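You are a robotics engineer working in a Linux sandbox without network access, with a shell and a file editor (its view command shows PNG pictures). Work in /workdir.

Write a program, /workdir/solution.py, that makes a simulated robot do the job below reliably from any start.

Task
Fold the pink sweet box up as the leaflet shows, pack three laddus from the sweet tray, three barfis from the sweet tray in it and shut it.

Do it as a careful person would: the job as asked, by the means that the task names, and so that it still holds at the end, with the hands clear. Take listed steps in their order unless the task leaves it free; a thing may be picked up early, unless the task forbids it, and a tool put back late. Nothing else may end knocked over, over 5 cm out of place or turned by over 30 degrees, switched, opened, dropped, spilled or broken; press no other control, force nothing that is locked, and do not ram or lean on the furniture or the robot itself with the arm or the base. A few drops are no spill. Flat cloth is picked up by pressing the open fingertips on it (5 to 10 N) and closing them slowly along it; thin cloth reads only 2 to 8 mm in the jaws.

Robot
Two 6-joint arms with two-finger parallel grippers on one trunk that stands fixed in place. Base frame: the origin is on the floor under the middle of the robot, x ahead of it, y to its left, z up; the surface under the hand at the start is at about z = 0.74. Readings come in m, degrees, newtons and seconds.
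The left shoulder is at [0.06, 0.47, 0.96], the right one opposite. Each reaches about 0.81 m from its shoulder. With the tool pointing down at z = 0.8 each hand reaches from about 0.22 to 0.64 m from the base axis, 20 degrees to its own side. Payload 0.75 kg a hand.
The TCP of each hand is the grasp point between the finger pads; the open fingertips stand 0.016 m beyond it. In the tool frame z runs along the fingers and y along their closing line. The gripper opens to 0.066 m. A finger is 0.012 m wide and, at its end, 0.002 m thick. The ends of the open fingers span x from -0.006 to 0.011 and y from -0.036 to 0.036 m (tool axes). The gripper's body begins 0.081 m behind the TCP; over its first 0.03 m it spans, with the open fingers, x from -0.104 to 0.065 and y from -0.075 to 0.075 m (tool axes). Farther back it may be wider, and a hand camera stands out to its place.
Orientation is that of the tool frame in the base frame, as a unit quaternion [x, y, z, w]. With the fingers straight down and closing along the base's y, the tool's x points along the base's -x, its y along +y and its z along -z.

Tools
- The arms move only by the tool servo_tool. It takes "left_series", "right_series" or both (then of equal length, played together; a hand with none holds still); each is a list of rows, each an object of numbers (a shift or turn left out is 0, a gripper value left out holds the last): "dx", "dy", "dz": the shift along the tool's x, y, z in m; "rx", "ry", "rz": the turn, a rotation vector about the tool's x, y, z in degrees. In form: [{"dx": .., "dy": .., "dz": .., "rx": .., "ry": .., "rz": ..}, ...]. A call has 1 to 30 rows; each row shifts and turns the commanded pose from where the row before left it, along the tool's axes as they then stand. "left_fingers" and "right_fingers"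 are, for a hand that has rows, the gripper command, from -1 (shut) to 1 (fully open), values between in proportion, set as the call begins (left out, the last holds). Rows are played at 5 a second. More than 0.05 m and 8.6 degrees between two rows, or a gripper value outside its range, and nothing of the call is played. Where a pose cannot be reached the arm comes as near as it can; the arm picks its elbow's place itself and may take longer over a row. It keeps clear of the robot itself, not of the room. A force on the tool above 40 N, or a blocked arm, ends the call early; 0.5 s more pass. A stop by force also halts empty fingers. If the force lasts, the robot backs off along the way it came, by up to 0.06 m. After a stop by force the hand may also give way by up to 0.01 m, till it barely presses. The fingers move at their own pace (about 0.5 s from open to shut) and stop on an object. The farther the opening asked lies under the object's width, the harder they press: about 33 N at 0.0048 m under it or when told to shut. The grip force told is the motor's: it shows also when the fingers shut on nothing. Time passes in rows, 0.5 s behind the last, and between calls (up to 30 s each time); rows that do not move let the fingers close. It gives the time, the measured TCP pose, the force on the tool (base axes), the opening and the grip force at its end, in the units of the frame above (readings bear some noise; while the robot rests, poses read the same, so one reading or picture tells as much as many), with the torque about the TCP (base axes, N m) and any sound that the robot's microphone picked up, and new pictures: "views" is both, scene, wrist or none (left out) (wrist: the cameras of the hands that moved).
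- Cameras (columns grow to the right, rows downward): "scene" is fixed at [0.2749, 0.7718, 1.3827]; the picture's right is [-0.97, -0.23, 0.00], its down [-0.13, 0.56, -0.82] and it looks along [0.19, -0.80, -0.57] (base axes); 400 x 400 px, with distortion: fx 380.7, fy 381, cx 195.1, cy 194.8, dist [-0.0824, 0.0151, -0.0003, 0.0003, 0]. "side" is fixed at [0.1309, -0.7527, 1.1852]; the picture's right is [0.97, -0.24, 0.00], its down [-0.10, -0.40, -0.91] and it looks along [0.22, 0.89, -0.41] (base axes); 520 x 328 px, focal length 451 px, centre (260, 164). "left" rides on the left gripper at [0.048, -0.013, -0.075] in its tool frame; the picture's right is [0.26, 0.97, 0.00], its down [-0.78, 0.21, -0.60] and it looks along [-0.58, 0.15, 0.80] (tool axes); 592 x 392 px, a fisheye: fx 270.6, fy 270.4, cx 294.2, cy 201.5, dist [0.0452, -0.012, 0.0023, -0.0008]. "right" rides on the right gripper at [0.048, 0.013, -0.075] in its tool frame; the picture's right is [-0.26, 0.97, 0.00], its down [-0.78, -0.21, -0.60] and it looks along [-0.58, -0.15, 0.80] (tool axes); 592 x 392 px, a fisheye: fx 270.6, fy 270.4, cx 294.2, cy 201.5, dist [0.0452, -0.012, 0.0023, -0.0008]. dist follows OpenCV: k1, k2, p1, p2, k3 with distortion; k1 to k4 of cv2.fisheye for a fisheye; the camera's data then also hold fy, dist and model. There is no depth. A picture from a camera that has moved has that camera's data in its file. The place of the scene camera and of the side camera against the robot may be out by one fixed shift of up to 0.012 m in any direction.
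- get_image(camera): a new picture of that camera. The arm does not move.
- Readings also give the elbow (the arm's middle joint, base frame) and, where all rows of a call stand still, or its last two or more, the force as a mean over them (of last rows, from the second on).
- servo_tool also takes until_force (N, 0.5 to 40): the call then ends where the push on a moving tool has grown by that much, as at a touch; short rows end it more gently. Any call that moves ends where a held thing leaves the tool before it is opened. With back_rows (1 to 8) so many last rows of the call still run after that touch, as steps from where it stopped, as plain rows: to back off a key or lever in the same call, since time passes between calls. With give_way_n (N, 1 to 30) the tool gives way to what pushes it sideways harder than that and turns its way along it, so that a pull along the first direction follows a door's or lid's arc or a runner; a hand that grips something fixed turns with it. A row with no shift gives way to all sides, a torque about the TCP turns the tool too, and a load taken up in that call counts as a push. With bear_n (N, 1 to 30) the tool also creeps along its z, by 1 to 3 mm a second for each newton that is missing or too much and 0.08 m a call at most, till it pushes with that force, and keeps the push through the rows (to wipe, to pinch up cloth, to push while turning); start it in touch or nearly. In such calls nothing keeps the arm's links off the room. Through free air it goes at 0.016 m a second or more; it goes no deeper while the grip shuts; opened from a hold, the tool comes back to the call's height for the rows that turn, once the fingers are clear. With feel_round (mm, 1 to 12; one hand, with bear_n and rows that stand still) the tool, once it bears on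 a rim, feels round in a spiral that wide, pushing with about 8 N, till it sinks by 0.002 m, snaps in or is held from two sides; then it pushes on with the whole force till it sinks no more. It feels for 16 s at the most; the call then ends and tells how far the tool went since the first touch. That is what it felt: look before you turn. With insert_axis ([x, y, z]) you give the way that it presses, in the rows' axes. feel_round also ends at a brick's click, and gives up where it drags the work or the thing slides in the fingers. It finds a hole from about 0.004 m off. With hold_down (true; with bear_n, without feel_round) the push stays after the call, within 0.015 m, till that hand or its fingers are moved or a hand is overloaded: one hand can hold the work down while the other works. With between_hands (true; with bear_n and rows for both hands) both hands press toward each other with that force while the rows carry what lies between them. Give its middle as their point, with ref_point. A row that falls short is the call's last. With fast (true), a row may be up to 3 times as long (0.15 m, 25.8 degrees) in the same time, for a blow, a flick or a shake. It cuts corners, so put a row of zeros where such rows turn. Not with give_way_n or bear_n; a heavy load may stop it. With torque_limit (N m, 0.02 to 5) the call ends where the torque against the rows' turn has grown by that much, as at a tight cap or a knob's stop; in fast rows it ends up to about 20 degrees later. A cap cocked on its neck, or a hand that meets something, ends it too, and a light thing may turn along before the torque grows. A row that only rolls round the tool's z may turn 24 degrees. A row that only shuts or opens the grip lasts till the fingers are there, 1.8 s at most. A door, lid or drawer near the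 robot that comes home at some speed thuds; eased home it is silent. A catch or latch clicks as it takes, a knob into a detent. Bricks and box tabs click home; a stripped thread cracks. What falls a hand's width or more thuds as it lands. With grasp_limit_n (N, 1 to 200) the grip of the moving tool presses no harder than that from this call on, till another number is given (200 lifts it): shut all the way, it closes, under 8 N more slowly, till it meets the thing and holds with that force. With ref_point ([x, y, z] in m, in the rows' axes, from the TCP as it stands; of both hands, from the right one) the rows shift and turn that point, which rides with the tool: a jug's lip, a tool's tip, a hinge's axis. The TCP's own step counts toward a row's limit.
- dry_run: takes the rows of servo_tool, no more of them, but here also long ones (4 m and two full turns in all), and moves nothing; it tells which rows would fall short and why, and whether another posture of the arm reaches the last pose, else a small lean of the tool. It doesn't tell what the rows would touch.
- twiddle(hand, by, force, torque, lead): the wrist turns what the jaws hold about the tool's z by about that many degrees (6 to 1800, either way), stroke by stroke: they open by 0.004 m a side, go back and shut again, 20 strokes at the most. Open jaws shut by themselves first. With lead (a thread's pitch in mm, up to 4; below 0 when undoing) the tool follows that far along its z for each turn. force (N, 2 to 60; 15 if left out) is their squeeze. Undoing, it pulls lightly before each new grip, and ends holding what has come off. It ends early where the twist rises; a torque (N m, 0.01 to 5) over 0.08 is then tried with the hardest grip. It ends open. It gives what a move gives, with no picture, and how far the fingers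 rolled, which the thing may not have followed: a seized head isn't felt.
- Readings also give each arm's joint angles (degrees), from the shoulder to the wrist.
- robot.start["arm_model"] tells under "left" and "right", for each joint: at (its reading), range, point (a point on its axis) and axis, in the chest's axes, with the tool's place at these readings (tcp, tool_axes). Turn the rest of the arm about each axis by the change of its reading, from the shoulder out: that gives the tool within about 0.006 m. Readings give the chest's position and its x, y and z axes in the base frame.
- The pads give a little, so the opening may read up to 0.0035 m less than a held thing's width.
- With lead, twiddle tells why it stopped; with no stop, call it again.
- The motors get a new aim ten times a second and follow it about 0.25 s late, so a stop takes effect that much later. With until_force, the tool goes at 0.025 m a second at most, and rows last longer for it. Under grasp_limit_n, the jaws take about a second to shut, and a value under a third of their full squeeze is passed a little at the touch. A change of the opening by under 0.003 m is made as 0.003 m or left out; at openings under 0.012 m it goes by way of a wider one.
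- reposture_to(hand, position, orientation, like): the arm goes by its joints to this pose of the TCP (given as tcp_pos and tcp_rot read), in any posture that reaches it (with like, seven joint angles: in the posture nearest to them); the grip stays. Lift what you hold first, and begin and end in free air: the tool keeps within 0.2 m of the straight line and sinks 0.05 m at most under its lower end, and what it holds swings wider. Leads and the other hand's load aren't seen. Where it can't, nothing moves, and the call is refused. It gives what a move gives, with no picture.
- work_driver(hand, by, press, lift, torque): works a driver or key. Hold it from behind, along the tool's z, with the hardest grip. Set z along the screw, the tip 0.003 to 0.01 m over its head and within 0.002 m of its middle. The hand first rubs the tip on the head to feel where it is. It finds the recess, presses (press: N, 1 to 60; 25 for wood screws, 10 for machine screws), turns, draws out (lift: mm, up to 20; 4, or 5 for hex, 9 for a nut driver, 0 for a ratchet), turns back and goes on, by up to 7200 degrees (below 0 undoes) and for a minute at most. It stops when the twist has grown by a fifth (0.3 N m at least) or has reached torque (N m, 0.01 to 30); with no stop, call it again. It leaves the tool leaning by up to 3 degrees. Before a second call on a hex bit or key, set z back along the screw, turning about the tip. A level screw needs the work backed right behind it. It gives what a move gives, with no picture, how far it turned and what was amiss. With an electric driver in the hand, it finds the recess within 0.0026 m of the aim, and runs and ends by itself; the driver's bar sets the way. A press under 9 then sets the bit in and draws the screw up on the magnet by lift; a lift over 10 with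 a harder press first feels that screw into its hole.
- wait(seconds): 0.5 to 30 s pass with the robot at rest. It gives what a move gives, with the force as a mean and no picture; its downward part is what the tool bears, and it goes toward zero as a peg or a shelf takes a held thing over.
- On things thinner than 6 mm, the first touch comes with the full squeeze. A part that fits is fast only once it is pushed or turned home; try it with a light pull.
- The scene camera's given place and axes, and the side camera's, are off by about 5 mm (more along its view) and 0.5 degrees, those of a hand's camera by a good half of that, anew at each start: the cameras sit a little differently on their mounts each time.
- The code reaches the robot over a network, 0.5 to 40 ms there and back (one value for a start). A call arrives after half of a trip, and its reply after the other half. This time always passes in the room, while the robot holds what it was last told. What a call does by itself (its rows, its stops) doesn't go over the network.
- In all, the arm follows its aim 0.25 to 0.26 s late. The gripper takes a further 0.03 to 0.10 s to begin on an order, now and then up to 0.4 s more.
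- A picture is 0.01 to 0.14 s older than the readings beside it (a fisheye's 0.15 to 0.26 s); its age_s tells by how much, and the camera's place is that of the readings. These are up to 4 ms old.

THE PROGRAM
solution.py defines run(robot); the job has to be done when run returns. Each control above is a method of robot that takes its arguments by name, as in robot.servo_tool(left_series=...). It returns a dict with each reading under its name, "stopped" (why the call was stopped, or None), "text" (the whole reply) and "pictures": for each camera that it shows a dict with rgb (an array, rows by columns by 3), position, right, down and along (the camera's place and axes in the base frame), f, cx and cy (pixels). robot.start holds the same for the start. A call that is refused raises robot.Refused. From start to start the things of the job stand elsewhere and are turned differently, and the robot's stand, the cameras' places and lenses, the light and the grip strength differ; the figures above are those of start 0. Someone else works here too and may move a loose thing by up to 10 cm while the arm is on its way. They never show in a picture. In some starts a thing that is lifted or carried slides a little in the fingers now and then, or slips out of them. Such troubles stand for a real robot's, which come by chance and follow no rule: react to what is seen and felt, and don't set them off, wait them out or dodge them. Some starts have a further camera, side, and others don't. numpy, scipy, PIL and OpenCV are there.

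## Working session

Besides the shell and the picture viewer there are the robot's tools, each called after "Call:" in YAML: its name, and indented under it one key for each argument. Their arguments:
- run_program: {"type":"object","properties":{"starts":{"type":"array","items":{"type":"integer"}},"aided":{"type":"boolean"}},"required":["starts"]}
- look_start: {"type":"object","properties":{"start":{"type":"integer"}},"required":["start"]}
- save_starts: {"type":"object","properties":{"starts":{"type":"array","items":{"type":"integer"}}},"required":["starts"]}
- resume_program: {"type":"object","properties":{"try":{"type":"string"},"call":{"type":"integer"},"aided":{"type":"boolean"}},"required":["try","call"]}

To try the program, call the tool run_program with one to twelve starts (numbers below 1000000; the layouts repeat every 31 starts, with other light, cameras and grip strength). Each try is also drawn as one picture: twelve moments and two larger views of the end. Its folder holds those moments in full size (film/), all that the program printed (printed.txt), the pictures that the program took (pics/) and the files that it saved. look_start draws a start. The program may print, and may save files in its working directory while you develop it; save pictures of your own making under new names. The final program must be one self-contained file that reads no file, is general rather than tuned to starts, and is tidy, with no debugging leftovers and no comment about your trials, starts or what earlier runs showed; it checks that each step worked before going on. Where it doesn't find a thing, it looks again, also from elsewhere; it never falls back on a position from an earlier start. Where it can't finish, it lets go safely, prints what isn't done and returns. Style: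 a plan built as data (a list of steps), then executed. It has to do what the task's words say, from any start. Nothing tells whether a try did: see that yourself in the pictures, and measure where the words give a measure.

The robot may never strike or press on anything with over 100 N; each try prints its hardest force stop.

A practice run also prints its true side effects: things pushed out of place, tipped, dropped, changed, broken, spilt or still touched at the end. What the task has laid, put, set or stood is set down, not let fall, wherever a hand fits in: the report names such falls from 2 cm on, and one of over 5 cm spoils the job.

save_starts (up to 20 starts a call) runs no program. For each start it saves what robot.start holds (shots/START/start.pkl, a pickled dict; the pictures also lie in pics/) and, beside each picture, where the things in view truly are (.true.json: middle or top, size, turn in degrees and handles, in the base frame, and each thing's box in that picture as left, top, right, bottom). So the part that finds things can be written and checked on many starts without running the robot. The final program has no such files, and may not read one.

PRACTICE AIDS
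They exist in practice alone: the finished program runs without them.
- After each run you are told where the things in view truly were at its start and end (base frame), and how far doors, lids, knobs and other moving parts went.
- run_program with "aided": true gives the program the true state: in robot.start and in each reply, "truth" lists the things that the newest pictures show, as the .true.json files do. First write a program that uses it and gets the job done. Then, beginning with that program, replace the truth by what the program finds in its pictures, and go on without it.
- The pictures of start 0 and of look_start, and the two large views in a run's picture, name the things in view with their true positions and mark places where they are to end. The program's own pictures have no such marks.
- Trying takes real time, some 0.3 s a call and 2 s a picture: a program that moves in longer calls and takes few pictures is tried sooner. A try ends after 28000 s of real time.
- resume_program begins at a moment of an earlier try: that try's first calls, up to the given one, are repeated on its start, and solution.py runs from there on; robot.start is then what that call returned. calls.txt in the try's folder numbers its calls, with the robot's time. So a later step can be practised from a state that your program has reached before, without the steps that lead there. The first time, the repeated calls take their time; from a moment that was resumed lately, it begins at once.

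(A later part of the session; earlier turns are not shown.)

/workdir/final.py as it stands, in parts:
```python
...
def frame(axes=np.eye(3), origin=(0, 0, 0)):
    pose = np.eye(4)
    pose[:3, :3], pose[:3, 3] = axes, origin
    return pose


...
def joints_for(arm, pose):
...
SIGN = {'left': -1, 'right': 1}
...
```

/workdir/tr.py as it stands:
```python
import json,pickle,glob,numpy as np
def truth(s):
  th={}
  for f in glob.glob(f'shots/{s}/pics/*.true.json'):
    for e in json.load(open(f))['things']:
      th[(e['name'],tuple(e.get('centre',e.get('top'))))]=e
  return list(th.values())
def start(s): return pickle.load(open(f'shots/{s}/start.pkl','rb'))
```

```bash
cd /workdir && ./ar 068_start2 "TROUBLE" 16 22 1 170; echo; ./ar 068_start3 "TROUBLE" 12 12 1 200; echo;  ./ar 068_start4 "TROUBLE" 6 9 1 200; ./st 068_start4 15 15 260 | head -40
```

```text
218 554s fold_front>roll_front>take_wall>hover>swing L13 e1.8,2.2,-2.9 F1,0,1 o37.7/0  
    sight_box (345,126,-23.9) moved -1.4,-1.5,-0.1 err 4.7,-2.2,-0.9 m57 s0.88
219 556s fold_front>roll_front>take_wall L8 e-1.0,-0.0,-0.1 F-2,1,2 o37.7/0 [340,128,741,-23] beL79 
220 557s fold_front>roll_front>take_wall>grip L3 e0.1,0.0,0.0 F-2,0,2 o2.0/33 [339,128,742,-23] sL92 
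221 558s fold_front>roll_front L2 e0.3,0.4,-0.4 F-0,1,17 o2.0/33 [339,128,741,-23] 
222 561s fold_front>roll_front>raise_flat_front>hover>swing R11 e2.0,0.0,-2.1 F-0,-2,1 o53.9/0  
    sight_box (348,125,-23.8) moved 3.3,-0.6,0.1 err 9.0,-2.7,-0.8 m12 s0.57
223 562s fold_front>roll_front>raise_flat_front R5 e1.0,-0.9,-0.6 F1,-3,4 o54.2/0  
224 568s fold_front>roll_front>raise_flat_front R26 e3.2,3.7,5.2 F0,-4,2 o53.9/0 [343,132,741,-21] in11 top53 fr83 feR90 feL89 
225 569s fold_front>roll_front>raise_flat_front R3 e3.0,2.4,2.8 F1,-2,4 o54.2/1  top87 in12 fr80 sR88 
226 570s fold_front>roll_front R2 e3.0,-1.0,3.7 F-0,-10,13 o41.8/6  in14 top93 fr77 feR104 sR91 
227 571s fold_front>roll_front R2 e2.9,1.5,10.7 F1,-11,19 o41.5/9  fr79 feR106 
228 573s fold_front>roll_front R2 e3.1,4.1,16.4 F0,-10,21 o40.0/17 [343,133,741,-21] in38 top75 fr81 
229 574s fold_front>roll_front R2 e3.0,6.8,20.7 F0,-8,22 o34.2/20  top45 in75 fr86 
230 575s fold_front>roll_front R1 e2.9,10.5,22.8 F1,-4,21 o29.6/31  top19 in104 fr90 
231 576s fold_front>roll_front R5 e0.3,12.8,18.3 F-0,7,15 o29.0/28 [341,130,741,-23] in106 feR105 
!! TROUBLE the right hand does not hold what it should fold_front>roll_front>check_hold
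232 578s stand_back L2 e-0.1,-0.9,-0.1 F3,-4,-5 o2.0/32 [340,129,742,-23] in107 
233 579s stand_back>let_go L2 e-0.1,-0.8,0.0 F2,-0,-2 o49.9/0  in109 feR103 
234 580s stand_back>let_go L3 e0.2,-0.7,2.5 F0,-1,-2 o49.9/0  top16 in113 feL100 
235 582s stand_back R3 e0.4,4.3,9.0 F0,2,-0 o20.9/30 [342,133,747,-23,t3] in116 feR99 feL98 
236 583s stand_back>let_go R2 e0.4,4.3,9.1 F1,1,-0 o49.6/0 [347,146,742,-22] in66 top35 fr56 feR84 sL84 feL87 sR84 
237 584s stand_back>let_go R3 e0.1,-1.6,-4.6 F0,1,-1 o49.6/0  fr52 
238 587s watch  
   fit_box (351,148,-24.0) err 3.8,1.8,-2.0 m342 s0.57 0.1s
239 589s check>watch  
   fit_box (353,148,-23.5) err 5.5,1.6,-1.5 m490 s0.87 fr 49/? top 41/35.1 in 61/65.6 1.0s
240 593s bring>shift_box>take_wall>hover>swing L15 e1.0,1.5,-0.9 F-3,1,-1 o38.0/0  
    sight_box (353,146,-23.3) moved 0.8,-1.5,0.2 err 6.4,0.1,-1.3 m154 s0.93
241 595s bring>shift_box>take_wall L8 e1.2,2.0,-1.4 F4,-1,-2 o38.0/0  
242 597s bring>shift_box>take_wall>grip L3 e-0.3,2.2,-2.5 F5,-1,1 o1.7/33 [346,147,742,-23] sR89 feR87 
243 598s bring>shift_box L4 e1.0,2.9,-1.0 F-2,1,1 o1.7/33 [331,125,742,-20] 
244 599s bring>shift_box>let_go L2 e1.4,2.6,-0.9 F-3,3,1 o29.9/0 [331,124,742,-20] sR84 feR83 
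245 600s bring>shift_box>let_go L4 e1.9,1.8,-4.0 F1,-0,-2 o29.9/0  
246 604s bring>watch  
   fit_box (336,126,-21.0) err 4.6,1.5,-1.0 m486 s0.83 0.1s
247 608s fold_front>roll_front>take_wall>hover>swing L14 e0.1,1.6,-2.7 F0,0,2 o37.7/0  
    sight_box (334,123,-21.0) moved -1.5,-2.3,0.0 err 3.1,-0.8,-1.0 m56 s0.95
248 610s fold_front>roll_front>take_wall L8 e0.2,1.0,0.2 F-1,0,1 o37.7/0  beL77 

    cal box (346,103,-90.7) err 3.7,1.2,0.3 misfit 0.51 20
58 161s check>watch  
   fit_box (345,104,-90.8) err 3.0,1.7,0.2 m514 s0.92 0.1s
=== 3 fold up the left side @58
59 163s fold_side>pin>hover>swing R9 e-1.9,-2.7,1.5 F3,-1,1  
    sight_box (346,103,-91.2) moved 0.7,-1.0,-0.5 err 3.8,0.7,-0.2 m56 s0.98
60 165s fold_side>pin R7 e0.9,0.7,2.8 F2,-2,1  
61 166s fold_side>pin R3 e0.8,0.7,-0.0 F-5,3,16 [342,102,741,-91] 
62 168s fold_side>hover>swing L8 e-2.7,-0.7,-2.3 F-2,-1,1 o40.0/0  
    sight_box (346,103,-90.8) moved 0.5,0.4,0.4 err 4.3,1.1,0.2 m91 s0.96
63 170s fold_side>lift_edge L3 e-1.2,-1.3,0.0 F-1,1,2 o40.0/0  
64 173s fold_side>lift_edge L11 e-1.8,0.4,3.6 F3,2,3 o39.7/0  {'stopped': 'stopped in row 11 (left hand): the force on the tool passed its limit at 40 N (the readings are from after the'}
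!! TROUBLE stopped in row 11 (left hand): the force on the tool passed its limit at 40 N (the readings are from after the stop); the commanded pose is now the measured one fold_side>lift_edge
65 173s stand_back>renew  
66 174s stand_back>renew  
67 175s stand_back L2 e0.8,0.4,0.3 F-0,-0,0 o43.0/0 [342,102,742,-91] 
68 176s stand_back>let_go L2 e4.5,0.1,1.3 F-0,-1,2 o54.9/0  
69 177s stand_back>let_go L3 e1.9,1.5,-0.8 F1,1,-1 o55.0/0  
70 178s stand_back R2 e-2.5,1.6,4.4 F1,-1,-1  
71 179s stand_back>let_go R2 e-2.7,1.7,4.8 F0,-0,-0  
72 180s stand_back>let_go R3 e0.7,2.0,-2.5 F-4,2,-1  
73 182s watch  
   fit_box (345,104,-90.8) err 3.4,1.5,0.2 m489 s0.88 0.1s
74 184s check>watch  
   fit_box (345,103,-90.7) err 3.2,1.3,0.3 m512 s0.92 sL -1/0.0 1.0s

283 690s bring>shift_box>let_go L2 e-1.2,3.0,-1.2 F2,1,-1 o30.4/0 [304,80,741,-89] 
284 691s bring>shift_box>let_go L3 e0.2,2.6,-2.4 F-0,-1,-2 o30.4/0  
285 695s bring>watch  beR-50 
   fit_box (312,84,-88.9) err 8.0,4.4,0.1 m524 s0.82 0.1s
286 700s fold_flaps>raise_lid>clasp>hover>swing L20 e-0.4,-0.7,0.2 F0,-4,1 o50.0/0  bk39 
    sight_box (314,85,-89.5) moved 1.5,0.6,-0.5 err 9.5,5.0,-0.5 m204 s0.49
!! TROUBLE the box is not where it was fold_flaps>raise_lid>clasp>hover>sight_box
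287 701s stand_back L2 e-0.1,-0.4,0.4 F-1,-0,0 o50.0/0  
288 702s stand_back>let_go L2 e0.1,-1.1,0.2 F1,2,-1 o61.9/0  
289 703s stand_back>let_go L3 e-1.0,1.5,-0.4 F0,-5,1 o61.9/0  
290 704s stand_back R2 e-0.0,-0.0,0.0 F-1,1,-0 o65.9/0  
291 709s watch  
   fit_box (312,85,-88.9) err 7.6,4.6,0.1 m519 s0.81 0.1s
292 710s check>watch  
   fit_box (311,84,-89.0) err 6.6,4.3,0.0 m543 s0.84 wL 5/0.6 wR 8/0.1 tk 4/? bk 38/? lid 0/? 3.5s
293 718s fold_flaps>raise_lid>clasp>hover>swing L22 e1.4,-1.3,1.6 F-0,-3,1 o50.0/0  
=== 15 pack laddu number 1 @345
346 850s bring>shift_box>take_wall>hover>swing L15 e-0.1,0.8,0.0 F-2,-0,1 o38.0/0  
    sight_box (322,66,-84.5) moved 1.1,-1.7,0.1 err 9.8,2.3,-0.5 m100 s0.91
347 852s bring>shift_box>take_wall L8 e-0.6,-0.1,0.9 F0,-0,0 o38.0/0  
348 853s bring>shift_box>take_wall>grip L3 e-0.8,-0.1,0.6 F-1,-0,6 o8.4/29 [313,64,741,-84] 
349 860s bring>shift_box L30 e-5.5,-20.8,0.9 F-4,-2,1 o8.4/30 [317,49,742,-10] 
350 861s bring>shift_box L6 e0.6,-2.2,0.9 F-4,-2,1 o8.4/29 [318,46,742,5] 
351 863s bring>shift_box>let_go L2 e-1.2,-0.7,0.8 F-2,4,0 o30.4/0 [319,46,742,5] top88 
352 864s bring>shift_box>let_go L3 e-0.7,1.7,-4.1 F1,-1,-0 o30.4/0  
353 867s bring>inspect>watch L13 e-0.5,-1.1,1.0 F2,-0,0 o65.9/0 R13 e0.3,-0.4,-0.7 F2,2,0 o65.9/0 [327,61,741,13] lid38 
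   fit_box (336,64,12.8) err 9.2,3.0,-0.2 m391 s0.57 0.1s
354 870s bring>shift_box>take_wall>hover>swing L12 e-3.1,-0.9,0.8 F-2,5,1 o38.0/0 [288,58,741,10] tk50 lid88 
    sight_box (334,66,9.7) moved -1.8,2.0,-3.2 err 46.3,8.0,-0.3 m42 s0.39
!! TROUBLE the box is not where it was bring>shift_box>take_wall>hover>sight_box
355 871s stand_back L2 e-0.3,0.0,0.3 F-1,5,1 o38.0/0  
356 872s stand_back>let_go L2 e-0.8,-0.1,0.4 F-1,4,1 o50.0/0 [286,63,741,10] 
357 873s stand_back>let_go L3 e1.2,0.8,-4.4 F-0,-1,-2 o50.0/0 [286,64,741,10] 
358 874s stand_back R2 e0.0,-0.0,0.0 F2,0,-1 o65.9/0  
359 877s inspect>watch L12 e-0.3,1.1,-0.8 F3,-1,-1 o65.9/0 R12 e0.0,0.6,-1.8 F-2,-1,-0 o65.9/0 [286,64,741,11] lid45 
   fit_box (295,66,10.2) err 8.6,2.1,-0.8 m285 s0.62 0.1s
360 881s count_packed>hover>swing R15 e0.1,0.1,0.5 F-2,-3,-0 o65.9/0  
    sight_box (294,66,10.6) moved -0.4,0.3,0.4 err 8.2,2.4,-0.4 m61 s0.53
!! TROUBLE the box is not where it was count_packed>hover>sight_box
361 882s stand_back L2 e0.2,0.1,0.1 F3,-0,0 o65.9/0  
362 883s stand_back R2 e-0.7,0.2,0.1 F-2,-2,0 o65.9/0  
363 884s stand_back>let_go R2 e-0.6,0.3,0.2 F-1,-2,0 o65.9/0  
364 885s stand_back>let_go R3 e-0.8,-1.5,-2.0 F0,1,-2 o65.9/0  
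365 887s bring>shift_box>take_wall>hover>swing L13 e66.6,71.2,36.3 F3,16,10 o38.0/0 [298,68,741,14] tk66 lid80 {'left hand out of reach, approa': 'row 9 (row 9: the arm would meet the other arm; short by 0.004 m and 1.0 degrees)'}
!! TROUBLE a pose is out of reach bring>shift_box>take_wall>hover>swing
366 888s stand_back>renew [299,70,741,14] 
367 888s stand_back>renew  tk63 
368 890s stand_back L2 e2.5,1.2,-2.6 F0,-0,0 o38.0/0 [298,72,741,15] 
369 891s stand_back>let_go L2 e2.5,1.3,-2.7 F0,-1,1 o50.2/0  tk60 
370 892s stand_back>let_go L4 e0.3,2.2,-7.3 F-0,0,-2 o50.2/0 [301,70,741,12] tk53 lid55 
371 893s stand_back R2 e1.4,-1.8,-1.7 F0,-0,-0 o65.9/0  
372 894s stand_back>let_go R2 e1.2,-1.8,-1.7 F1,-0,0 o65.9/0  
373 895s stand_back>let_go R3 e-1.0,-1.5,-1.5 F0,-1,-2 o65.9/0  
374 899s inspect>watch L17 e-1.1,1.0,-2.5 F2,-2,-1 o65.9/0 R17 e-0.5,-1.3,-0.1 F3,2,0 o65.9/0  lid50 bk49 
   fit_box (308,70,11.8) err 7.3,0.3,-0.2 m297 s0.64 0.1s
375 902s count_packed>hover>swing R15 e-1.7,-3.6,0.0 F-3,-3,-0 o65.9/0  
```

```bash
cd /workdir && ./st 068_start4 13 13 150 | head -40; grep -a "beR" runs/068_start4/log.txt | sed 's/ e[-0-9.,]* F[-0-9,]* o[0-9./]*//g' | cut -c1-120; grep -ah "lift_edge [LR]11" runs/068*/log.txt runs/05[123]*/log.txt | cut -c1-100
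```

```text
=== 13 fold up the back wall @250
251 608s fold_back>take_wall>hover>swing R11 e-0.6,0.6,0.7 F-1,-5,0 o38.0/0  
    sight_box (382,56,-24.0) moved 0.7,2.1,-0.1 err 9.8,5.7,0.0 m65 s0.92
252 611s fold_back>take_wall R8 e-0.5,-0.8,0.4 F1,1,1 o38.0/0  
253 612s fold_back>take_wall>grip R3 e-0.4,-0.7,0.3 F1,-0,4 o8.4/29 [374,53,742,-24] 
254 614s fold_back>firm_ear>hover>swing L7 e1.7,1.7,-0.2 F-1,1,1  
    sight_box (381,56,-24.3) moved -0.3,0.5,-0.3 err 7.4,3.3,-0.3 m173 s0.76
255 615s fold_back>firm_ear L5 e-0.2,0.2,-0.0 F-1,-1,1  
256 618s fold_back>firm_ear L10 e1.8,4.5,0.3 F4,-0,-0 [373,53,742,-24] beL153 
257 624s fold_back>firm_ear>wait  beL156 
258 626s fold_back>firm_ear L5 e-1.9,-1.7,-0.5 F2,-1,-2  beL93 
259 627s fold_back>firm_ear>rise L3 e-0.3,-1.1,-0.7 F1,-0,-2  
260 629s fold_back>firm_ear>hover>swing L7 e0.8,-1.5,0.4 F-4,0,-0  
    sight_box (383,58,-23.9) moved 1.2,2.1,0.4 err 9.6,5.4,0.1 m63 s0.69
261 630s fold_back>firm_ear L5 e-1.6,-3.0,-0.4 F0,-1,0  
262 633s fold_back>firm_ear L10 e1.0,2.1,0.4 F-4,1,1  
263 640s fold_back>firm_ear>wait  
264 641s fold_back>firm_ear L5 e-0.2,0.9,-2.3 F-1,0,-1  
265 642s fold_back>firm_ear>rise L3 e1.0,1.3,-2.8 F0,1,-2  
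266 644s fold_back>let_go R2 e-0.5,-0.5,0.3 F-1,0,0 o30.4/0  top93 
267 645s fold_back>let_go R3 e0.8,-0.2,-3.2 F-0,0,-2 o30.4/0  
268 648s fold_back>go_home>swing R9 e0.3,1.2,-1.4 F1,3,-1 o65.9/0  
269 650s fold_back>take_wall>hover>swing L8 e-0.2,-1.0,0.9 F-3,3,-0 o38.0/0  
    sight_box (384,57,-23.8) moved 1.6,-1.7,0.0 err 11.2,3.7,0.2 m91 s0.85
270 652s fold_back>take_wall L8 e0.2,-0.2,1.8 F1,-0,1 o38.0/0  
271 653s fold_back>take_wall>grip L3 e-0.3,0.0,0.2 F-2,1,5 o8.4/29  in88 
272 655s fold_back>tip_over L7 e-0.1,3.4,-3.8 F4,-1,2 o9.2/29 [383,76,785,-23,t29] fr90 
273 657s fold_back>tip_over L9 e2.0,2.4,2.8 F-6,2,12 o9.2/29 [410,130,810,-22,t87] bk87 
274 666s fold_back>tip_over>wait [411,130,810,-22,t87] 
275 669s fold_back>tip_over L16 e-1.6,-1.3,1.3 F-5,3,1 o8.4/29 [372,53,743,-24,t1] beL91 
276 671s fold_back>let_go L2 e-0.5,-0.5,2.6 F-3,2,0 o35.5/0 [372,54,741,-23] top90 
277 672s fold_back>let_go L3 e0.3,0.0,-3.8 F-1,-0,-2 o35.5/0  
278 675s watch  
   fit_box (381,57,-23.5) err 8.6,3.2,-0.5 m492 s0.81 bk 39/? lid 1/-0.2 1.5s
108 277s fold_side R11 [339,91,741,-88] sR140 beR-9 feR-9 
109 289s fold_side>wait [340,91,741,-88] sR144 beR-21 feR-21 
110 291s fold_side R6  sR86 beR-8 feR-8 
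123 313s fold_side R11 [342,91,741,-87] sR148 beR-30 feR-30 
124 326s fold_side>wait [343,91,741,-87] sR155 beR-62 feR-62 
125 327s fold_side R6  sR93 beR-34 feR-34 
   fit_box (357,93,-88.1) err 11.2,5.9,-1.1 m501 s0.67 beR 100/-34.0 sR 78/80.8 1.5s
285 695s bring>inspect>watch L16 R16  beR-50 
END 386 921s cpu 35 {'sL': 92, 'feL': 90, 'fr': 89, 'beL': 91, 'top': 88, 'in': 91, 'bk': 49, 'wL': 103, 'lid': 50, 'tk'
64 177s fold_side>lift_edge L11 e-5.0,0.5,3.8 F-22,-8,23 o42.4/8 [341,102,741,-90] 
68 186s fold_side>lift_edge L11 e-5.0,0.9,3.6 F-23,-10,24 o42.4/10  
72 195s fold_side>lift_edge L11 e-5.1,1.5,3.8 F-21,-8,22 o42.3/8  
90 242s fold_side>lift_edge L11 e-2.4,0.5,3.8 F-21,-8,25 o42.3/9  
108 288s fold_side>lift_edge R11 e-1.9,-0.9,0.7 F15,-2,7 o41.7/6  
65 178s fold_side>lift_edge L11 e-5.5,0.9,3.4 F-23,-9,27 o42.9/10  
69 187s fold_side>lift_edge L11 e-6.3,1.8,3.4 F-22,-10,25 o42.9/9  
73 196s fold_side>lift_edge L11 e-4.8,2.5,3.2 F-21,-8,23 o42.9/9  
91 242s fold_side>lift_edge L11 e-4.5,1.4,3.7 F-23,-8,23 o42.9/9  
95 251s fold_side>lift_edge L11 e-4.2,1.1,3.3 F-21,-7,22 o42.6/8  
113 297s fold_side>lift_edge R11 e-2.1,0.5,3.3 F18,-4,10 o42.3/8  
64 173s fold_side>lift_edge L11 e-1.8,0.4,3.6 F3,2,3 o39.7/0  {'stopped': 'stopped in row 11 (left h
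80 196s fold_side>lift_edge L11 e0.5,1.2,3.8 F-16,-4,18 o41.6/6  
98 242s fold_side>lift_edge R11 e-1.6,1.4,1.3 F19,-2,12 o42.6/9  
84 217s fold_side>lift_edge L11 e1.8,0.1,3.5 F-16,-4,17 o42.2/7 [337,92,741,-88] 
102 263s fold_side>lift_edge R11 e0.4,1.5,3.6 F21,-5,12 o42.6/8  
62 169s fold_side>lift_edge L11 e2.4,1.0,2.6 F-14,-3,12 o41.8/6  
80 215s fold_side>lift_edge R11 e-1.2,0.8,1.7 F15,-2,9 o41.8/7 [347,92,741,-89] 
```

```bash
cd /workdir && cat src/d_vision.py
```

```text
# ---------------------------------------------------------------------------------------- seeing

WORK_AREA = grid((0.14, 0.62), (-0.46, 0.52), (0, 0), step=0.005)[::2]
Edges = namedtuple('Edges', 'panel point pixel normal outline')
Fit = namedtuple('Fit', 'pose angles cameras information matched support')


def sample(image, pixels):
    pixels = pixels.astype(np.float32)
    return cv2.remap(image, pixels[..., 0], pixels[..., 1], cv2.INTER_LINEAR)


def camera_pose(picture):
    left, _, right = np.linalg.svd(np.c_[picture['right'], picture['down'], picture['along']])
    return frame(left @ right, picture['position'])


class View:
    """A picture, the pose of its camera, and what each pixel seems to show."""

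    def __init__(self, picture, pose, fingers=()):
        self.lens, self.pose, self.fingers = picture, pose, fingers
        free = np.ones(picture['rgb'].shape[:2], np.float32)
        for finger in fingers:
            cv2.fillConvexPoly(free, cv2.convexHull(np.int32(self.pixels(finger))), 0)
        colours = cv2.GaussianBlur(picture['rgb'].astype(np.float32), (0, 0), 0.8)
        self.logs = np.log(colours + 12)
        red, green, blue = np.moveaxis(self.logs, -1, 0)
        pink, warm, light = red + blue - 2 * green, red - blue, colours.sum(-1)
        wood = (warm > 0.3) & (np.abs(pink) < 0.14) & (light > 90)
        wood_warm, wood_light = 0.58, 250
        if wood.sum() > 500:
            wood &= warm > np.percentile(warm[wood], 92) - 0.22
            wood_warm, wood_light = np.median(warm[wood]), np.median(light[wood])
        card = free * ramp(pink, 0.12, 0.2) * ramp(light, 55, 85)
        sweet = free * ramp(-pink, 0.22, 0.32) * ramp(light, 70, 110)
        laddu = sweet * ramp(warm - wood_warm, 0, 0.15)
        other = free * (1 - card) * (1 - sweet)
        table = other * ramp(warm - wood_warm, -0.28, -0.16) * ramp(light, 50, 80)
        pale = (other - table) * ramp(light / wood_light, 1.2, 1.5)
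        background = table + cv2.morphologyEx(pale, cv2.MORPH_OPEN, np.ones((9, 9)))
        known = card + sweet + table + pale
        self.shows = {'card': card, 'tray': pale + sweet, 'laddu': laddu, 'barfi': sweet - laddu}
        self.around = {'card': background, 'tray': table + card,
                       'laddu': known - laddu, 'barfi': known - sweet + laddu}
        self.near = {colour: cv2.dilate(self.shows[colour], np.ones((7, 7)))
                     for colour in ('card', 'tray')}
        self.votes = {colour: (self.shows[colour] - self.around[colour])[::2, ::2].copy()
                      for colour in self.shows}
        # The floor and the leaflet are pale too: only what stands out counts for the tray.
        self.votes['tray'] -= np.maximum(cv2.blur(self.votes['tray'], (61, 61)), 0)

    def pixels(self, points, camera=None):
        x, y, z = put(inverse(self.pose if camera is None else camera), points).T
        lens, k = self.lens, self.lens.get('dist')
        if lens.get('model') == 'fisheye':
            radius = np.hypot(x, y) + 1e-12
            angle = np.arctan2(radius, z)
            gain = angle / radius * np.polyval([*k[::-1], 1], np.minimum(angle, 1.5) ** 2)
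            u, v = x * gain, y * gain
        else:
            u, v = x / np.maximum(z, 0.01), y / np.maximum(z, 0.01)
            if k is not None:
                gain = np.polyval([k[4], k[1], k[0], 1], np.minimum(u * u + v * v, 1))
                u, v = u * gain, v * gain
        return np.c_[lens['f'] * u + lens['cx'], lens.get('fy', lens['f']) * v + lens['cy']]

    def cover(self, colour, outlines):
        """Pixels of this colour, less those of the background, inside these outlines."""
        votes = self.votes[colour]
        mask = np.zeros(votes.shape, np.uint8)
        for outline in outlines:
            cv2.fillPoly(mask, [np.int32(outline * 8)], 1, shift=4)
        return 4 * cv2.mean(votes, mask)[0] * cv2.countNonZero(mask)

    def cover_shape(self, colour, pose, rims):
        pixels = self.pixels(put(pose, np.concatenate(rims)))
        return self.cover(colour, np.split(pixels, np.cumsum([len(rim) for rim in rims])[:-1]))

    def outline(self, sweet):
        pixels = self.pixels(put(sweet.pose, KINDS[sweet.kind].hull))
        return cv2.convexHull(pixels.astype(np.float32))

    def places(self, colour, height):
        """The places of the work area, at this height over the table, that show this colour."""
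        points = WORK_AREA + UP * (TABLE + height)
        return points[sample(self.shows[colour], self.pixels(points)[None])[0] > 0.5]

    def edges(self, shape, pose, angles, camera):
        """The points where a panel should stand out from what lies behind it."""
        frames = {name: pose @ part for name, part in shape.frames(angles).items()}
        stack, eye = np.array(list(frames.values()))[shape.edge_panel], camera[:3, 3]
        axes, face = stack[:, :3, :3], stack[:, :3, 2]
        points = np.einsum('nij,nj->ni', axes, shape.edge_points) + stack[:, :3, 3]
        outward = np.einsum('nij,nj->ni', axes, shape.edge_normals)
        along = np.cross(face, outward)
        across = unit(np.cross(points - eye, along))
        across *= np.sign((across * outward).sum(1))[:, None]
        skin = np.sign((across * face).sum(1))[:, None] * shape.thickness / 2
        points = points + face * skin

        def nearest(offset, margin=0.0):
            depths = shape.depths(frames, eye, points + across * offset, margin)
            depths[shape.edge_panel, np.arange(len(points))] = np.inf
            return depths.min(0)

        behind = np.minimum(nearest(0.002), nearest(0.005))
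        pixel = self.pixels(points, camera)
        normal = unit(self.pixels(points + along * MM, camera) - pixel)[:, ::-1] * [1, -1]
        normal *= np.sign((normal * (self.pixels(points + across * MM, camera) - pixel)).sum(1))[:, None]
        framed = ((pixel > 3) & (pixel < np.array(self.logs.shape[1::-1]) - 4)).all(1)
        keep = framed & (behind > 0.006) & (nearest(0, 0.0015) > -0.004)
        return Edges(shape.edge_panel[keep], (shape.edge_points + UP * skin)[keep], pixel[keep],
                     normal[keep], np.isinf(behind[keep]))

    def match(self, colour, edges, reach):
        """For each edge point: how far off the picture's edge is, how clear, and if it is in sight."""
        if not len(edges.pixel):
            return np.zeros((3, 0))
        offsets = np.arange(-reach, reach + 1.0)

        def profile(image, shift):
            return sample(image, edges.pixel[:, None] + edges.normal[:, None] * (offsets + shift)[:, None])

        before, change, after = (length(profile(self.logs, shift + 1) - profile(self.logs, shift - 1))
                                 for shift in (-1, 0, 1))
        near, around = self.near[colour], self.around[colour]
        beyond = np.where(edges.outline[:, None], profile(around, 3), profile(near, 6))
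        clear = (profile(near, -5) * (1 - profile(around, -3)) * beyond * ramp(change, 0.04, 0.3)
                 * (change >= before) * (change > after))
        best = np.arange(len(clear)), (clear * np.exp(-0.7 * (offsets / reach) ** 2)).argmax(1)
        peak = (after - before) / (2 * (2 * change - before - after) + 1e-6)
        sight = np.minimum(profile(near + around, -6), profile(near + around, 6))[:, reach]
        return offsets[best[1]] + np.clip(peak[best], -1, 1), clear[best], sight > 0.5


def climb(score, start, steps, rounds):
    """Pattern search for the greatest score; returns it and its place."""
    best, steps = np.array(start, float), np.diag(steps)
    value = score(best)
    for _ in range(rounds):
        while True:
            trials = best + np.r_[steps, -steps]
            values = [score(trial) for trial in trials]
            if max(values) <= value:
                break
            best, value = trials[np.argmax(values)], max(values)
        steps = steps / 2
    return value, best


def fit_area(views, shape, angles, guesses, stride):
    """The poses, each near a guess, in which the shape best covers its colour; the best first."""
    rims = shape.rims(angles)
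    middle = np.concatenate(rims).mean(0) * [1, 1, 0]

    def pose(place):
        return on_table(*place) @ frame(origin=-middle)

    def score(place):
        return sum(view.cover_shape(shape.colour, pose(place), rims) for view in views)

    results = [climb(score, (*put(guess, middle)[:2], yaw_of(guess)), (stride, stride, 400 * stride), 4)
               for guess in guesses]
    poses = []
    for _, place in sorted(results, key=lambda result: -result[0]):
        if not any(is_near(pose(place), other, 0.02, 12) for other in poses):
            poses.append(pose(place))
    return poses


def search_box(views, angles):
    """The likeliest poses of the box in the whole work area."""
    places = np.concatenate([view.places('card', 0.01) for view in views])
    if len(places) < 40:
        return []
    middle = BOX.points(np.eye(4), angles).mean(0) * [1, 1, 0]
    guesses = [on_table(*np.median(places, axis=0)[:2], yaw) @ frame(origin=-middle)
               for yaw in range(0, 360, 30)]
    return fit_area(views, BOX, angles, guesses, 0.02)[:3]


def likeness(views, shape, pose, angles):
    """How well the pictures show the shape like this, by its area and by its edges."""
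    total = 0
    for view in views:
        _, clear, sight = view.match(shape.colour, view.edges(shape, pose, angles, view.pose), 3)
        total += view.cover_shape(shape.colour, pose, shape.rims(angles)) + 30 * (clear - 0.45)[sight].sum()
    return total


def fit_edges(views, shape, pose, angles, spreads, reaches, pose_spread=(0.01, 4),
              camera_spread=(0.001, 0.25)):
    """Lays the shape's edges on those in the pictures; the spreads tell how far each part may give."""
    scale = np.r_[np.repeat(pose_spread, (2, 1)), list(spreads.values()),
                  np.tile(np.repeat(camera_spread, 3), len(views))]

    def state(x):
        place, turns, errors = np.split(x * scale, [3, 3 + len(spreads)])
        return (shifted(pose @ frame(rotation(UP * place[2])), (*place[:2], 0)),
                {**angles, **{name: angles[name] + turn for name, turn in zip(spreads, turns)}},
                [frame(rotation(error[3:]) @ view.pose[:3, :3], view.pose[:3, 3] + error[:3])
                 for view, error in zip(views, errors.reshape(-1, 6))])

    def across(x, all_edges):
        moved, turned, cameras = state(x)
        frames, out = moved @ np.array(list(shape.frames(turned).values())), []
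        for view, camera, edges in zip(views, cameras, all_edges):
            stack = frames[edges.panel]
            points = np.einsum('nij,nj->ni', stack[:, :3, :3], edges.point) + stack[:, :3, 3]
            out.append((view.pixels(points, camera) * edges.normal).sum(1))
        return np.concatenate(out)

    x, prior = np.zeros(len(scale)), np.eye(len(scale))
    for reach in reaches:
        moved, turned, cameras = state(x)
        all_edges = [view.edges(shape, moved, turned, camera) for view, camera in zip(views, cameras)]
        offset, clear, sight = np.concatenate(
            [view.match(shape.colour, edges, reach) for view, edges in zip(views, all_edges)], axis=1)
        outline = np.concatenate([edges.outline for edges in all_edges])
        here = across(x, all_edges)
        slopes = np.array([across(x + 0.01 * step, all_edges) - here for step in prior]).T / 0.01
        change = np.zeros(len(x))
        for _ in range(4):
            miss = offset - slopes @ change
            weight = clear * np.where(outline, 0.4, 0.1) / (1 + (miss / max(reach / 4, 1)) ** 2)
            information = slopes.T @ (slopes * weight[:, None]) + prior
            change = np.linalg.solve(information, slopes.T @ (weight * offset) - x)
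        x = x + change
    matched = (clear > 0.3) & (np.abs(miss) < 2.5) & (sight > 0)
    return Fit(*state(x), information / np.outer(scale, scale), matched.sum(),
               matched[outline].sum() / max(sight[outline].sum(), 1))


def loose_creases(angles):
    return {name: 2 for name, angle in angles.items() if angle}


def fit_box(views, pose, angles, doubts):
    """The box near `pose`. Each doubt gives (least, most) for creases that open and shut together."""
    angles, doubtful = dict(angles), [name for doubt in doubts for name in doubt]
    spreads = {**loose_creases(angles), **dict.fromkeys(doubtful, 12)}
    pose = fit_area(views, BOX, angles, [pose], 0.008)[0]
    for _ in range(2 if doubts else 1):
        if doubts:
            pose = fit_edges(views, BOX, pose, angles, spreads, (10, 6, 4)).pose
        for doubt in doubts:
            least, most = np.array(list(doubt.values()), float).T
            trials = [{**angles, **dict(zip(doubt, values))}
                      for values in np.linspace(least, most, int((most - least).max() / 5) + 1)]
            angles = max([angles, *trials], key=lambda trial: likeness(views, BOX, pose, trial))
        fit = fit_edges(views, BOX, pose, angles, spreads, (10, 6, 4, 3))
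        pose = fit.pose
        angles.update({name: fit.angles[name] for name in doubtful})
    return fit._replace(angles=angles)


def fit_camera(view, guess):
    """Where the camera truly is, as the flat blank near `guess` tells."""
    pose = fit_area([view], BOX, FLAT, [guess], 0.016)[0]
    return fit_edges([view], BOX, pose, FLAT, {}, (24, 16, 10, 6, 4, 3), (1e-5, 1e-3), (0.02, 4))


def is_good(fit):
    return fit.matched >= 20 and fit.support >= 0.55


def fit_tray(view, guess):
    """The tray near `guess`, or round the sweets on it, or wherever it is; None if it is not seen."""
    sweets = np.r_[view.places('laddu', 0.02), view.places('barfi', 0.02)]
    middles = [sweets.mean(0)[:2]] if len(sweets) else []
    middles += list(product((0.35, 0.47), (-0.3, -0.18, -0.06)))
    everywhere = [on_table(*middle, yaw) for middle in middles for yaw in (0, 60, 120)]
    for guesses in ([] if guess is None else [[guess]]) + [everywhere[:3], everywhere]:
        pose = fit_area([view], TRAY, {}, guesses, 0.016)[0]
        fit = fit_edges([view], TRAY, pose, {}, {}, (14, 8, 5, 3))
        if is_good(fit):
            return fit.pose
    return None


def fit_sweet(view, kind, place):
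    """The sweet of this kind near `place`, and the share of its outline that its colour fills."""
    def sweet(x):
        return Sweet(kind, shifted(on_table(*x), UP * TRAY_FLOOR))

    def score(x):
        return view.cover(kind, [view.outline(sweet(x))])

    turns, turn_step = ((0, 30, 60), 16) if kind == 'barfi' else ((0,), 0)
    value, best = max((climb(score, (*place[:2], yaw), (0.006, 0.006, turn_step), 5) for yaw in turns),
                      key=lambda result: result[0])
    return sweet(best), value / max(cv2.contourArea(view.outline(sweet(best))), 1)


def find_sweets(view, kind):
    places, found = view.places(kind, TRAY_FLOOR + KINDS[kind].height / 2), []
    while len(places) >= 12:
        crowd = cKDTree(places).query_ball_point(places, 0.016, return_length=True)
        if crowd.max() < 12:
            break
        start = places[crowd.argmax()]
        sweet, share = fit_sweet(view, kind, start)
        if share > 0.35 and all(length(gap(sweet.pose, other.pose)[:2]) > 0.025 for other in found):
            found.append(sweet)
        places = places[length(places - start) > 0.026]
    return found
```

```bash
cd /workdir && f(){ ./st $1 $2 $3 130 | grep -v "pin\b\|pin>\|rise\|lift_edge [LR][23] " ; }; f 068_start1 3 3 | head -34; f 068_start4 4 6 | head -48
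```

```text
=== 3 fold up the left side @58
    sight_box (345,100,-90.5) moved -0.8,-0.0,-0.3 err 4.2,-2.9,-0.5 m60 s0.95
62 173s fold_side>hover>swing L8 e-1.0,-2.2,-1.8 F-2,-2,0 o39.8/0  
    sight_box (347,99,-90.4) moved 1.4,-0.7,0.2 err 5.6,-3.6,-0.4 m80 s0.87
64 177s fold_side>lift_edge L11 e-5.0,0.5,3.8 F-22,-8,23 o42.4/8 [341,102,741,-90] 
65 181s fold_side>lift_edge L15 e17.6,-10.0,-2.7 F-2,-1,0 o39.8/0 [340,102,741,-90] 
66 182s fold_side>lift_edge L5 e-1.2,0.4,-1.1 F2,2,-2 o39.8/0  
68 186s fold_side>lift_edge L11 e-5.0,0.9,3.6 F-23,-10,24 o42.4/10  
69 190s fold_side>lift_edge L15 e17.1,-8.1,-2.0 F-2,-1,1 o39.8/0 [340,101,741,-90] 
70 191s fold_side>lift_edge L5 e-0.6,-0.3,0.0 F2,2,-2 o39.8/0  
72 195s fold_side>lift_edge L11 e-5.1,1.5,3.8 F-21,-8,22 o42.3/8  
73 198s fold_side>lift_edge L15 e17.5,-8.0,-2.0 F-2,-2,0 o39.8/0 [340,100,741,-90] 
74 200s fold_side>lift_edge L5 e-0.7,1.2,-0.5 F2,2,-2 o39.8/0  
75 202s fold_side L8 e0.2,-0.1,2.8 F-2,-3,16 o39.8/1  
76 203s fold_side L3 e-7.4,0.1,2.7 F-9,-9,18 o40.5/3  
77 206s fold_side L13 e4.1,-1.6,1.1 F-2,-2,0 o39.8/0  
78 209s fold_side L11 e1.9,-2.8,-2.1 F-2,0,1 o39.8/0  
79 222s fold_side>wait  
80 223s fold_side L6 e-1.0,0.6,-1.9 F1,3,-1 o39.8/0  
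84 229s watch  
   fit_box (344,97,-89.8) err 4.5,-3.6,0.2 m497 s0.88 sL -1/0.0 0.9s
    sight_box (345,97,-90.3) moved 0.3,0.1,-0.5 err 4.8,-3.5,-0.3 m62 s0.98
88 238s fold_side>hover>swing L8 e-2.4,0.3,-1.9 F-2,-2,-0 o39.8/0  
    sight_box (346,97,-90.0) moved 1.4,-0.4,0.3 err 6.2,-2.9,0.0 m83 s0.90
90 242s fold_side>lift_edge L11 e-2.4,0.5,3.8 F-21,-8,25 o42.3/9  
91 245s fold_side>lift_edge L15 e1.4,-1.3,-3.0 F-10,-1,2 o40.9/4 [339,98,741,-89] sL37 
92 247s fold_side>lift_edge L5 e0.7,0.4,0.4 F1,1,-1 o39.8/0  sL13 
93 249s fold_side L7 e1.3,0.8,3.0 F-2,-2,16 o39.8/1  
94 250s fold_side L3 e-6.1,1.1,2.8 F-10,-8,16 o40.6/3  
95 253s fold_side L13 e-0.7,1.7,1.0 F-6,-2,3 o40.4/2  sL81 
96 256s fold_side L11 e-2.6,2.2,1.6 F-8,-3,10 o40.0/1  sL138 beL-5 feL-5 
97 268s fold_side>wait [339,97,741,-90] sL141 beL-14 feL-14 
98 270s fold_side L6 e0.7,1.4,-0.1 F1,1,-2 o39.8/0  sL84 beL-1 feL-1 
102 276s watch  
=== 4 fold up the right side @96
    sight_box (349,95,-89.0) moved -0.9,-2.9,0.1 err 11.1,2.9,-0.0 m50 s0.91
100 259s fold_side>hover>swing R8 e-0.2,2.8,1.0 F3,-3,1 o39.9/0  
    sight_box (349,94,-88.6) moved 0.3,-0.5,0.5 err 10.4,4.4,0.4 m76 s0.88
102 263s fold_side>lift_edge R11 e0.4,1.5,3.6 F21,-5,12 o42.6/8  
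103 267s fold_side>lift_edge R15 e2.3,0.7,-2.2 F19,-5,6 o42.4/7 [339,90,741,-88] sR38 
104 268s fold_side>lift_edge R5 e0.3,0.8,-1.2 F-4,3,-2 o39.9/0  sR14 
105 270s fold_side R7 e-2.1,-0.7,2.2 F0,-1,9 o39.9/1  
106 271s fold_side R2 e1.0,1.1,2.0 F4,-3,4 o40.3/1  
107 274s fold_side R13 e1.0,2.2,-0.2 F8,-4,2 o40.5/2  sR86 
108 277s fold_side R11 e6.0,2.0,-0.6 F15,-7,10 o41.2/4 [339,91,741,-88] sR140 beR-9 feR-9 
109 289s fold_side>wait [340,91,741,-88] sR144 beR-21 feR-21 
110 291s fold_side R6 e-0.6,-1.0,-1.9 F-3,2,-1 o39.9/0  sR86 beR-8 feR-8 
114 296s watch  
   fit_box (350,99,-89.0) err 10.2,7.5,-1.0 m452 s0.68 sR 62/85.3 1.0s
    sight_box (354,99,-88.4) moved 3.9,0.6,0.6 err 14.1,8.2,-0.4 m27 s0.81
118 305s fold_side>hover>swing R8 e2.3,-0.3,3.1 F3,-2,1 o39.9/0  
    sight_box (355,103,-90.5) moved 1.2,4.3,-2.1 err 14.4,14.4,-2.5 m61 s0.68
119 306s fold_side>hover R3 e0.7,0.7,2.1 F4,-2,0 o39.9/0  
120 308s fold_side R8 e-0.0,2.4,-1.0 F4,-2,2 o39.9/0  
121 309s fold_side R2 e-0.5,1.1,-0.7 F3,-2,1 o39.9/0  
122 310s fold_side R5 e-2.3,-1.9,-0.7 F5,-3,-0 o40.1/1  sR111 
123 313s fold_side R11 e4.7,0.9,0.9 F19,-9,14 o41.6/5 [342,91,741,-87] sR148 beR-30 feR-30 
124 326s fold_side>wait [343,91,741,-87] sR155 beR-62 feR-62 
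125 327s fold_side R6 e-1.1,-0.9,-3.1 F-2,2,-1 o39.9/0  sR93 beR-34 feR-34 
129 333s watch  
   fit_box (354,98,-88.2) err 10.6,7.4,-1.2 m380 s0.61 sR 62/92.7 1.0s
=== 5 fold in the right front ear @129
    sight_box (351,99,-88.3) moved -2.2,1.0,-0.1 err 8.4,8.5,-1.3 m39 s0.58
133 341s fold_ear>hover>swing R8 e-0.3,1.4,0.0 F2,-2,0 o44.7/0  
    sight_box (353,104,-87.3) moved 1.8,4.3,1.0 err 9.2,14.7,-0.3 m66 s0.47
134 343s fold_ear R7 e0.3,2.9,4.6 F7,-1,7 o45.1/1  feR-12 sR91 
135 345s fold_ear R7 e1.4,3.5,0.2 F4,-2,1 o44.9/0 [344,90,741,-88] feR20 
136 348s fold_ear R11 e0.7,-2.7,-2.3 F-5,2,-1 o44.9/0  feR80 sR85 
137 349s fold_ear R4 e-1.0,-4.1,2.9 F3,-2,1 o44.9/0  feR137 sR88 
138 358s fold_ear>wait  
139 360s fold_ear R6 e-0.1,2.9,2.8 F2,-2,0 o44.7/0  feR81 sR82 
143 366s watch  
   fit_box (355,97,-88.3) err 10.5,6.9,-0.3 m487 s0.64 feR 80/80.7 sR 78/82.3 1.4s
=== 6 fold in the right back ear @143
    sight_box (354,97,-89.0) moved -0.4,0.0,-0.7 err 10.1,7.0,-1.0 m94 s0.75
147 376s fold_ear>hover>swing R9 e0.9,3.0,3.6 F3,-3,1 o44.7/0  
    sight_box (356,95,-88.4) moved 2.1,-2.0,0.6 err 10.2,8.0,-1.4 m88 s0.83
148 378s fold_ear R6 e-1.7,9.9,15.0 F2,-0,7 o44.1/0  
149 380s fold_ear R7 e-0.1,0.4,2.8 F-3,3,-1 o44.7/0 [346,87,741,-88] sR81 
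150 382s fold_ear R10 e0.3,-1.4,-2.4 F-4,4,-2 o44.7/0 [346,87,741,-87] 
151 384s fold_ear R4 e0.6,0.3,-1.9 F-4,4,-2 o44.7/0  
152 392s fold_ear>wait  
```

```bash
cd /workdir && ls runs/*/sightings*.pkl | tr '\n' ' '; grep -ah "    cal " runs/068*/log.txt | cut -c1-120; python - <<'E'
import tr
from final import *
for s in range(0,8):
    st=tr.start(s); o=[]
    for h in SIGN:
        T=frame(Rotation.from_quat(st[h+'_tcp_rot']).as_matrix(),st[h+'_tcp_pos'])
        q=np.degrees(joints_for(h,T)); r=st[h+'_joint angles']; o+=[np.round(q[:3],1),r[:4]]
    print(s,st['chest position'],*o)
print(st['arm_model']['left'])
E
```

```text
runs/051_start0/sightings0.pkl runs/051_start0/sightings1.pkl runs/068_start1/sightings0.pkl runs/068_start1/sightings1.pkl runs/068_start2/sightings0.pkl runs/068_start2/sightings1.pkl runs/068_start3/sightings0.pkl runs/068_start3/sightings1.pkl runs/068_start4/sightings0.pkl runs/068_start4/sightings1.pkl     cal left [ 1.84 -0.63  0.42 -5.2  -1.59 -1.63] [-0.7 -0.1  2.2] [-0.11 -0.1  -0.07]
    cal right [-0.65  0.47 -0.32 -0.56  0.97  1.82] [-1.5  0.1  0.1] [-0.09 -0.08 -0.03]
    cal box (375,203,-85.7) err 6.2,-2.3,0.3 misfit 0.50 10
    cal left [ 1.87 -0.65  0.49 -5.28 -1.65 -1.54] [-0.3 -0.7  1.8] [-0.24 -0.15 -0.12]
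    cal right [-0.63  0.25 -0.08 -0.77  0.94  2.  ] [-0.8 -0.2  0.8] [-0.13 -0.05 -0.01]
    cal box (347,100,-90.2) err 5.9,-2.9,-0.2 misfit 0.52 20
    cal left [ 0.88 -0.68  0.53 -1.99 -2.31 -0.87] [1.3 2.9 0.7] [-0.15  0.35  0.22]
    cal right [-1.51 -0.19 -0.19  2.13  1.35  1.6 ] [-0.5 -3.4 -0.9] [-0.01  0.03  0.04]
    cal box (412,173,-54.9) err 9.3,2.1,-0.9 misfit 0.37 10
    cal left [ 0.63 -0.43  0.4  -1.96 -2.36 -1.38] [ 0.9  3.4 -0.7] [-0.15  0.34  0.21]
    cal right [-1.54 -0.24 -0.03  2.09  1.41  1.34] [-0.6 -2.8 -3.4] [-0.08 -0.03 -0.  ]
    cal box (350,99,-89.4) err 7.1,-1.7,-0.4 misfit 0.47 20
    cal left [-0.56 -0.03 -0.17  1.63 -0.19 -3.1 ] [0.9 1.  1.2] [-0.13  0.27  0.15]
    cal right [-1.1   0.34 -0.52  2.41  1.49  1.28] [-1.8  0.1  4.1] [ 0.02 -0.16 -0.09]
    cal box (382,218,-97.6) err 2.4,0.6,0.4 misfit 0.46 10
    cal left [-0.47 -0.05 -0.09  1.65 -0.29 -2.94] [1.3 1.  1.2] [-0.15  0.26  0.14]
    cal right [-1.18  0.17 -0.45  2.37  1.54  1.36] [-1.3 -0.2  5.8] [ 0.07 -0.2  -0.12]
    cal box (346,103,-90.7) err 3.7,1.2,0.3 misfit 0.51 20
    cal left [-0.8   0.44 -0.68  4.33 -1.41 -0.01] [-1.7  1.3 -2.1] [-0.19 -0.08 -0.04]
    cal right [ 0.56  0.47 -0.64 -1.27 -1.98 -0.38] [0.6 0.3 0.2] [0.11 0.13 0.09]
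    cal box (475,119,-7.5) err 9.8,6.2,-0.5 misfit 0.49 10
    cal left [-0.87  0.43 -0.59  4.43 -1.63 -0.11] [-1.3  1.2 -2.1] [-0.21 -0.11 -0.07]
    cal right [ 0.53  0.5  -0.57 -1.38 -2.11 -0.28] [ 1.1  1.1 -1.2] [0.11 0.09 0.05]
    cal box (347,96,-88.7) err 10.4,4.0,-0.7 misfit 0.64 20
0 [0.0001, 0.0001, 0.9601] [-61.2  20.7  62.2] [61.2, 20.7, 0.0, 62.2] [39.   0.2 97.6] [38.9, 0.3, 0.0, 97.6]
1 [0.0002, -0.0001, 0.9599] [-51.2  12.3  75. ] [51.2, 12.3, 0.0, 75.0] [52.1 16.9 69. ] [52.1, 16.9, 0.0, 69.2]
2 [-0.0001, -0.0001, 0.96] [-55.   30.5  58.6] [54.9, 30.5, 0.0, 58.5] [40.3  5.9 80.7] [40.3, 5.9, 0.0, 80.7]
3 [0.0, 0.0001, 0.9602] [-32.7  14.5  81.4] [32.7, 14.5, 0.0, 81.4] [44.5 22.2 75. ] [44.5, 22.3, 0.0, 74.9]
4 [0.0002, -0.0001, 0.96] [-53.3  23.   67.8] [53.3, 23.1, 0.0, 67.7] [39.6  3.  94.3] [39.6, 3.1, 0.0, 94.3]
5 [-0.0001, 0.0001, 0.9602] [-56.3  37.2  45.6] [56.3, 37.2, 0.0, 45.7] [20.5  5.7 94.4] [20.5, 5.7, 0.0, 94.4]
6 [-0.0003, -0.0, 0.9602] [-59.7   8.2  77.5] [59.8, 8.2, 0.0, 77.5] [52.2 16.8 75.6] [52.2, 16.8, 0.0, 75.6]
7 [-0.0, -0.0001, 0.9599] [-52.9  21.4  75.5] [52.9, 21.4, 0.0, 75.5] [39.1  1.2 95.8] [39.2, 1.2, 0.0, 95.8]
{'at': [52.91, 21.37, 0.0, 75.54, -0.03, 84.0, 52.69], 'range': [[-175.0, 175.0], [-104.0, 70.0], [0.0, 0.0], [2.0, 178.0], [-175.0, 175.0], [-105.0, 126.0], [-175.0, 175.0]], 'point': [[0.06, 0.47, -0.0481], [0.06, 0.47, 0.0], [0.06, 0.47, 0.0], [0.1594, 0.3385, 0.2577], [0.2791, 0.1802, 0.2336], [0.339, 0.101, 0.2215], [0.338, 0.1023, 0.1168]], 'axis': [[0.0, 0.0, -1.0], [0.7977, 0.603, 0.0], [0.0, 0.0, 0.0], [0.7977, 0.603, 0.0], [-0.5986, 0.7919, 0.1204], [0.7978, 0.603, 0.0005], [0.0092, -0.0131, 0.9999]], 'slides': [False, False, False, False, False, False, False], 'tcp': [0.3372, 0.1036, 0.0218], 'tool_axes':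 [[-1.0, 0.0032, 0.0085], [0.0033, 0.9999, 0.013], [-0.0084, 0.0131, -0.9999]]}
```

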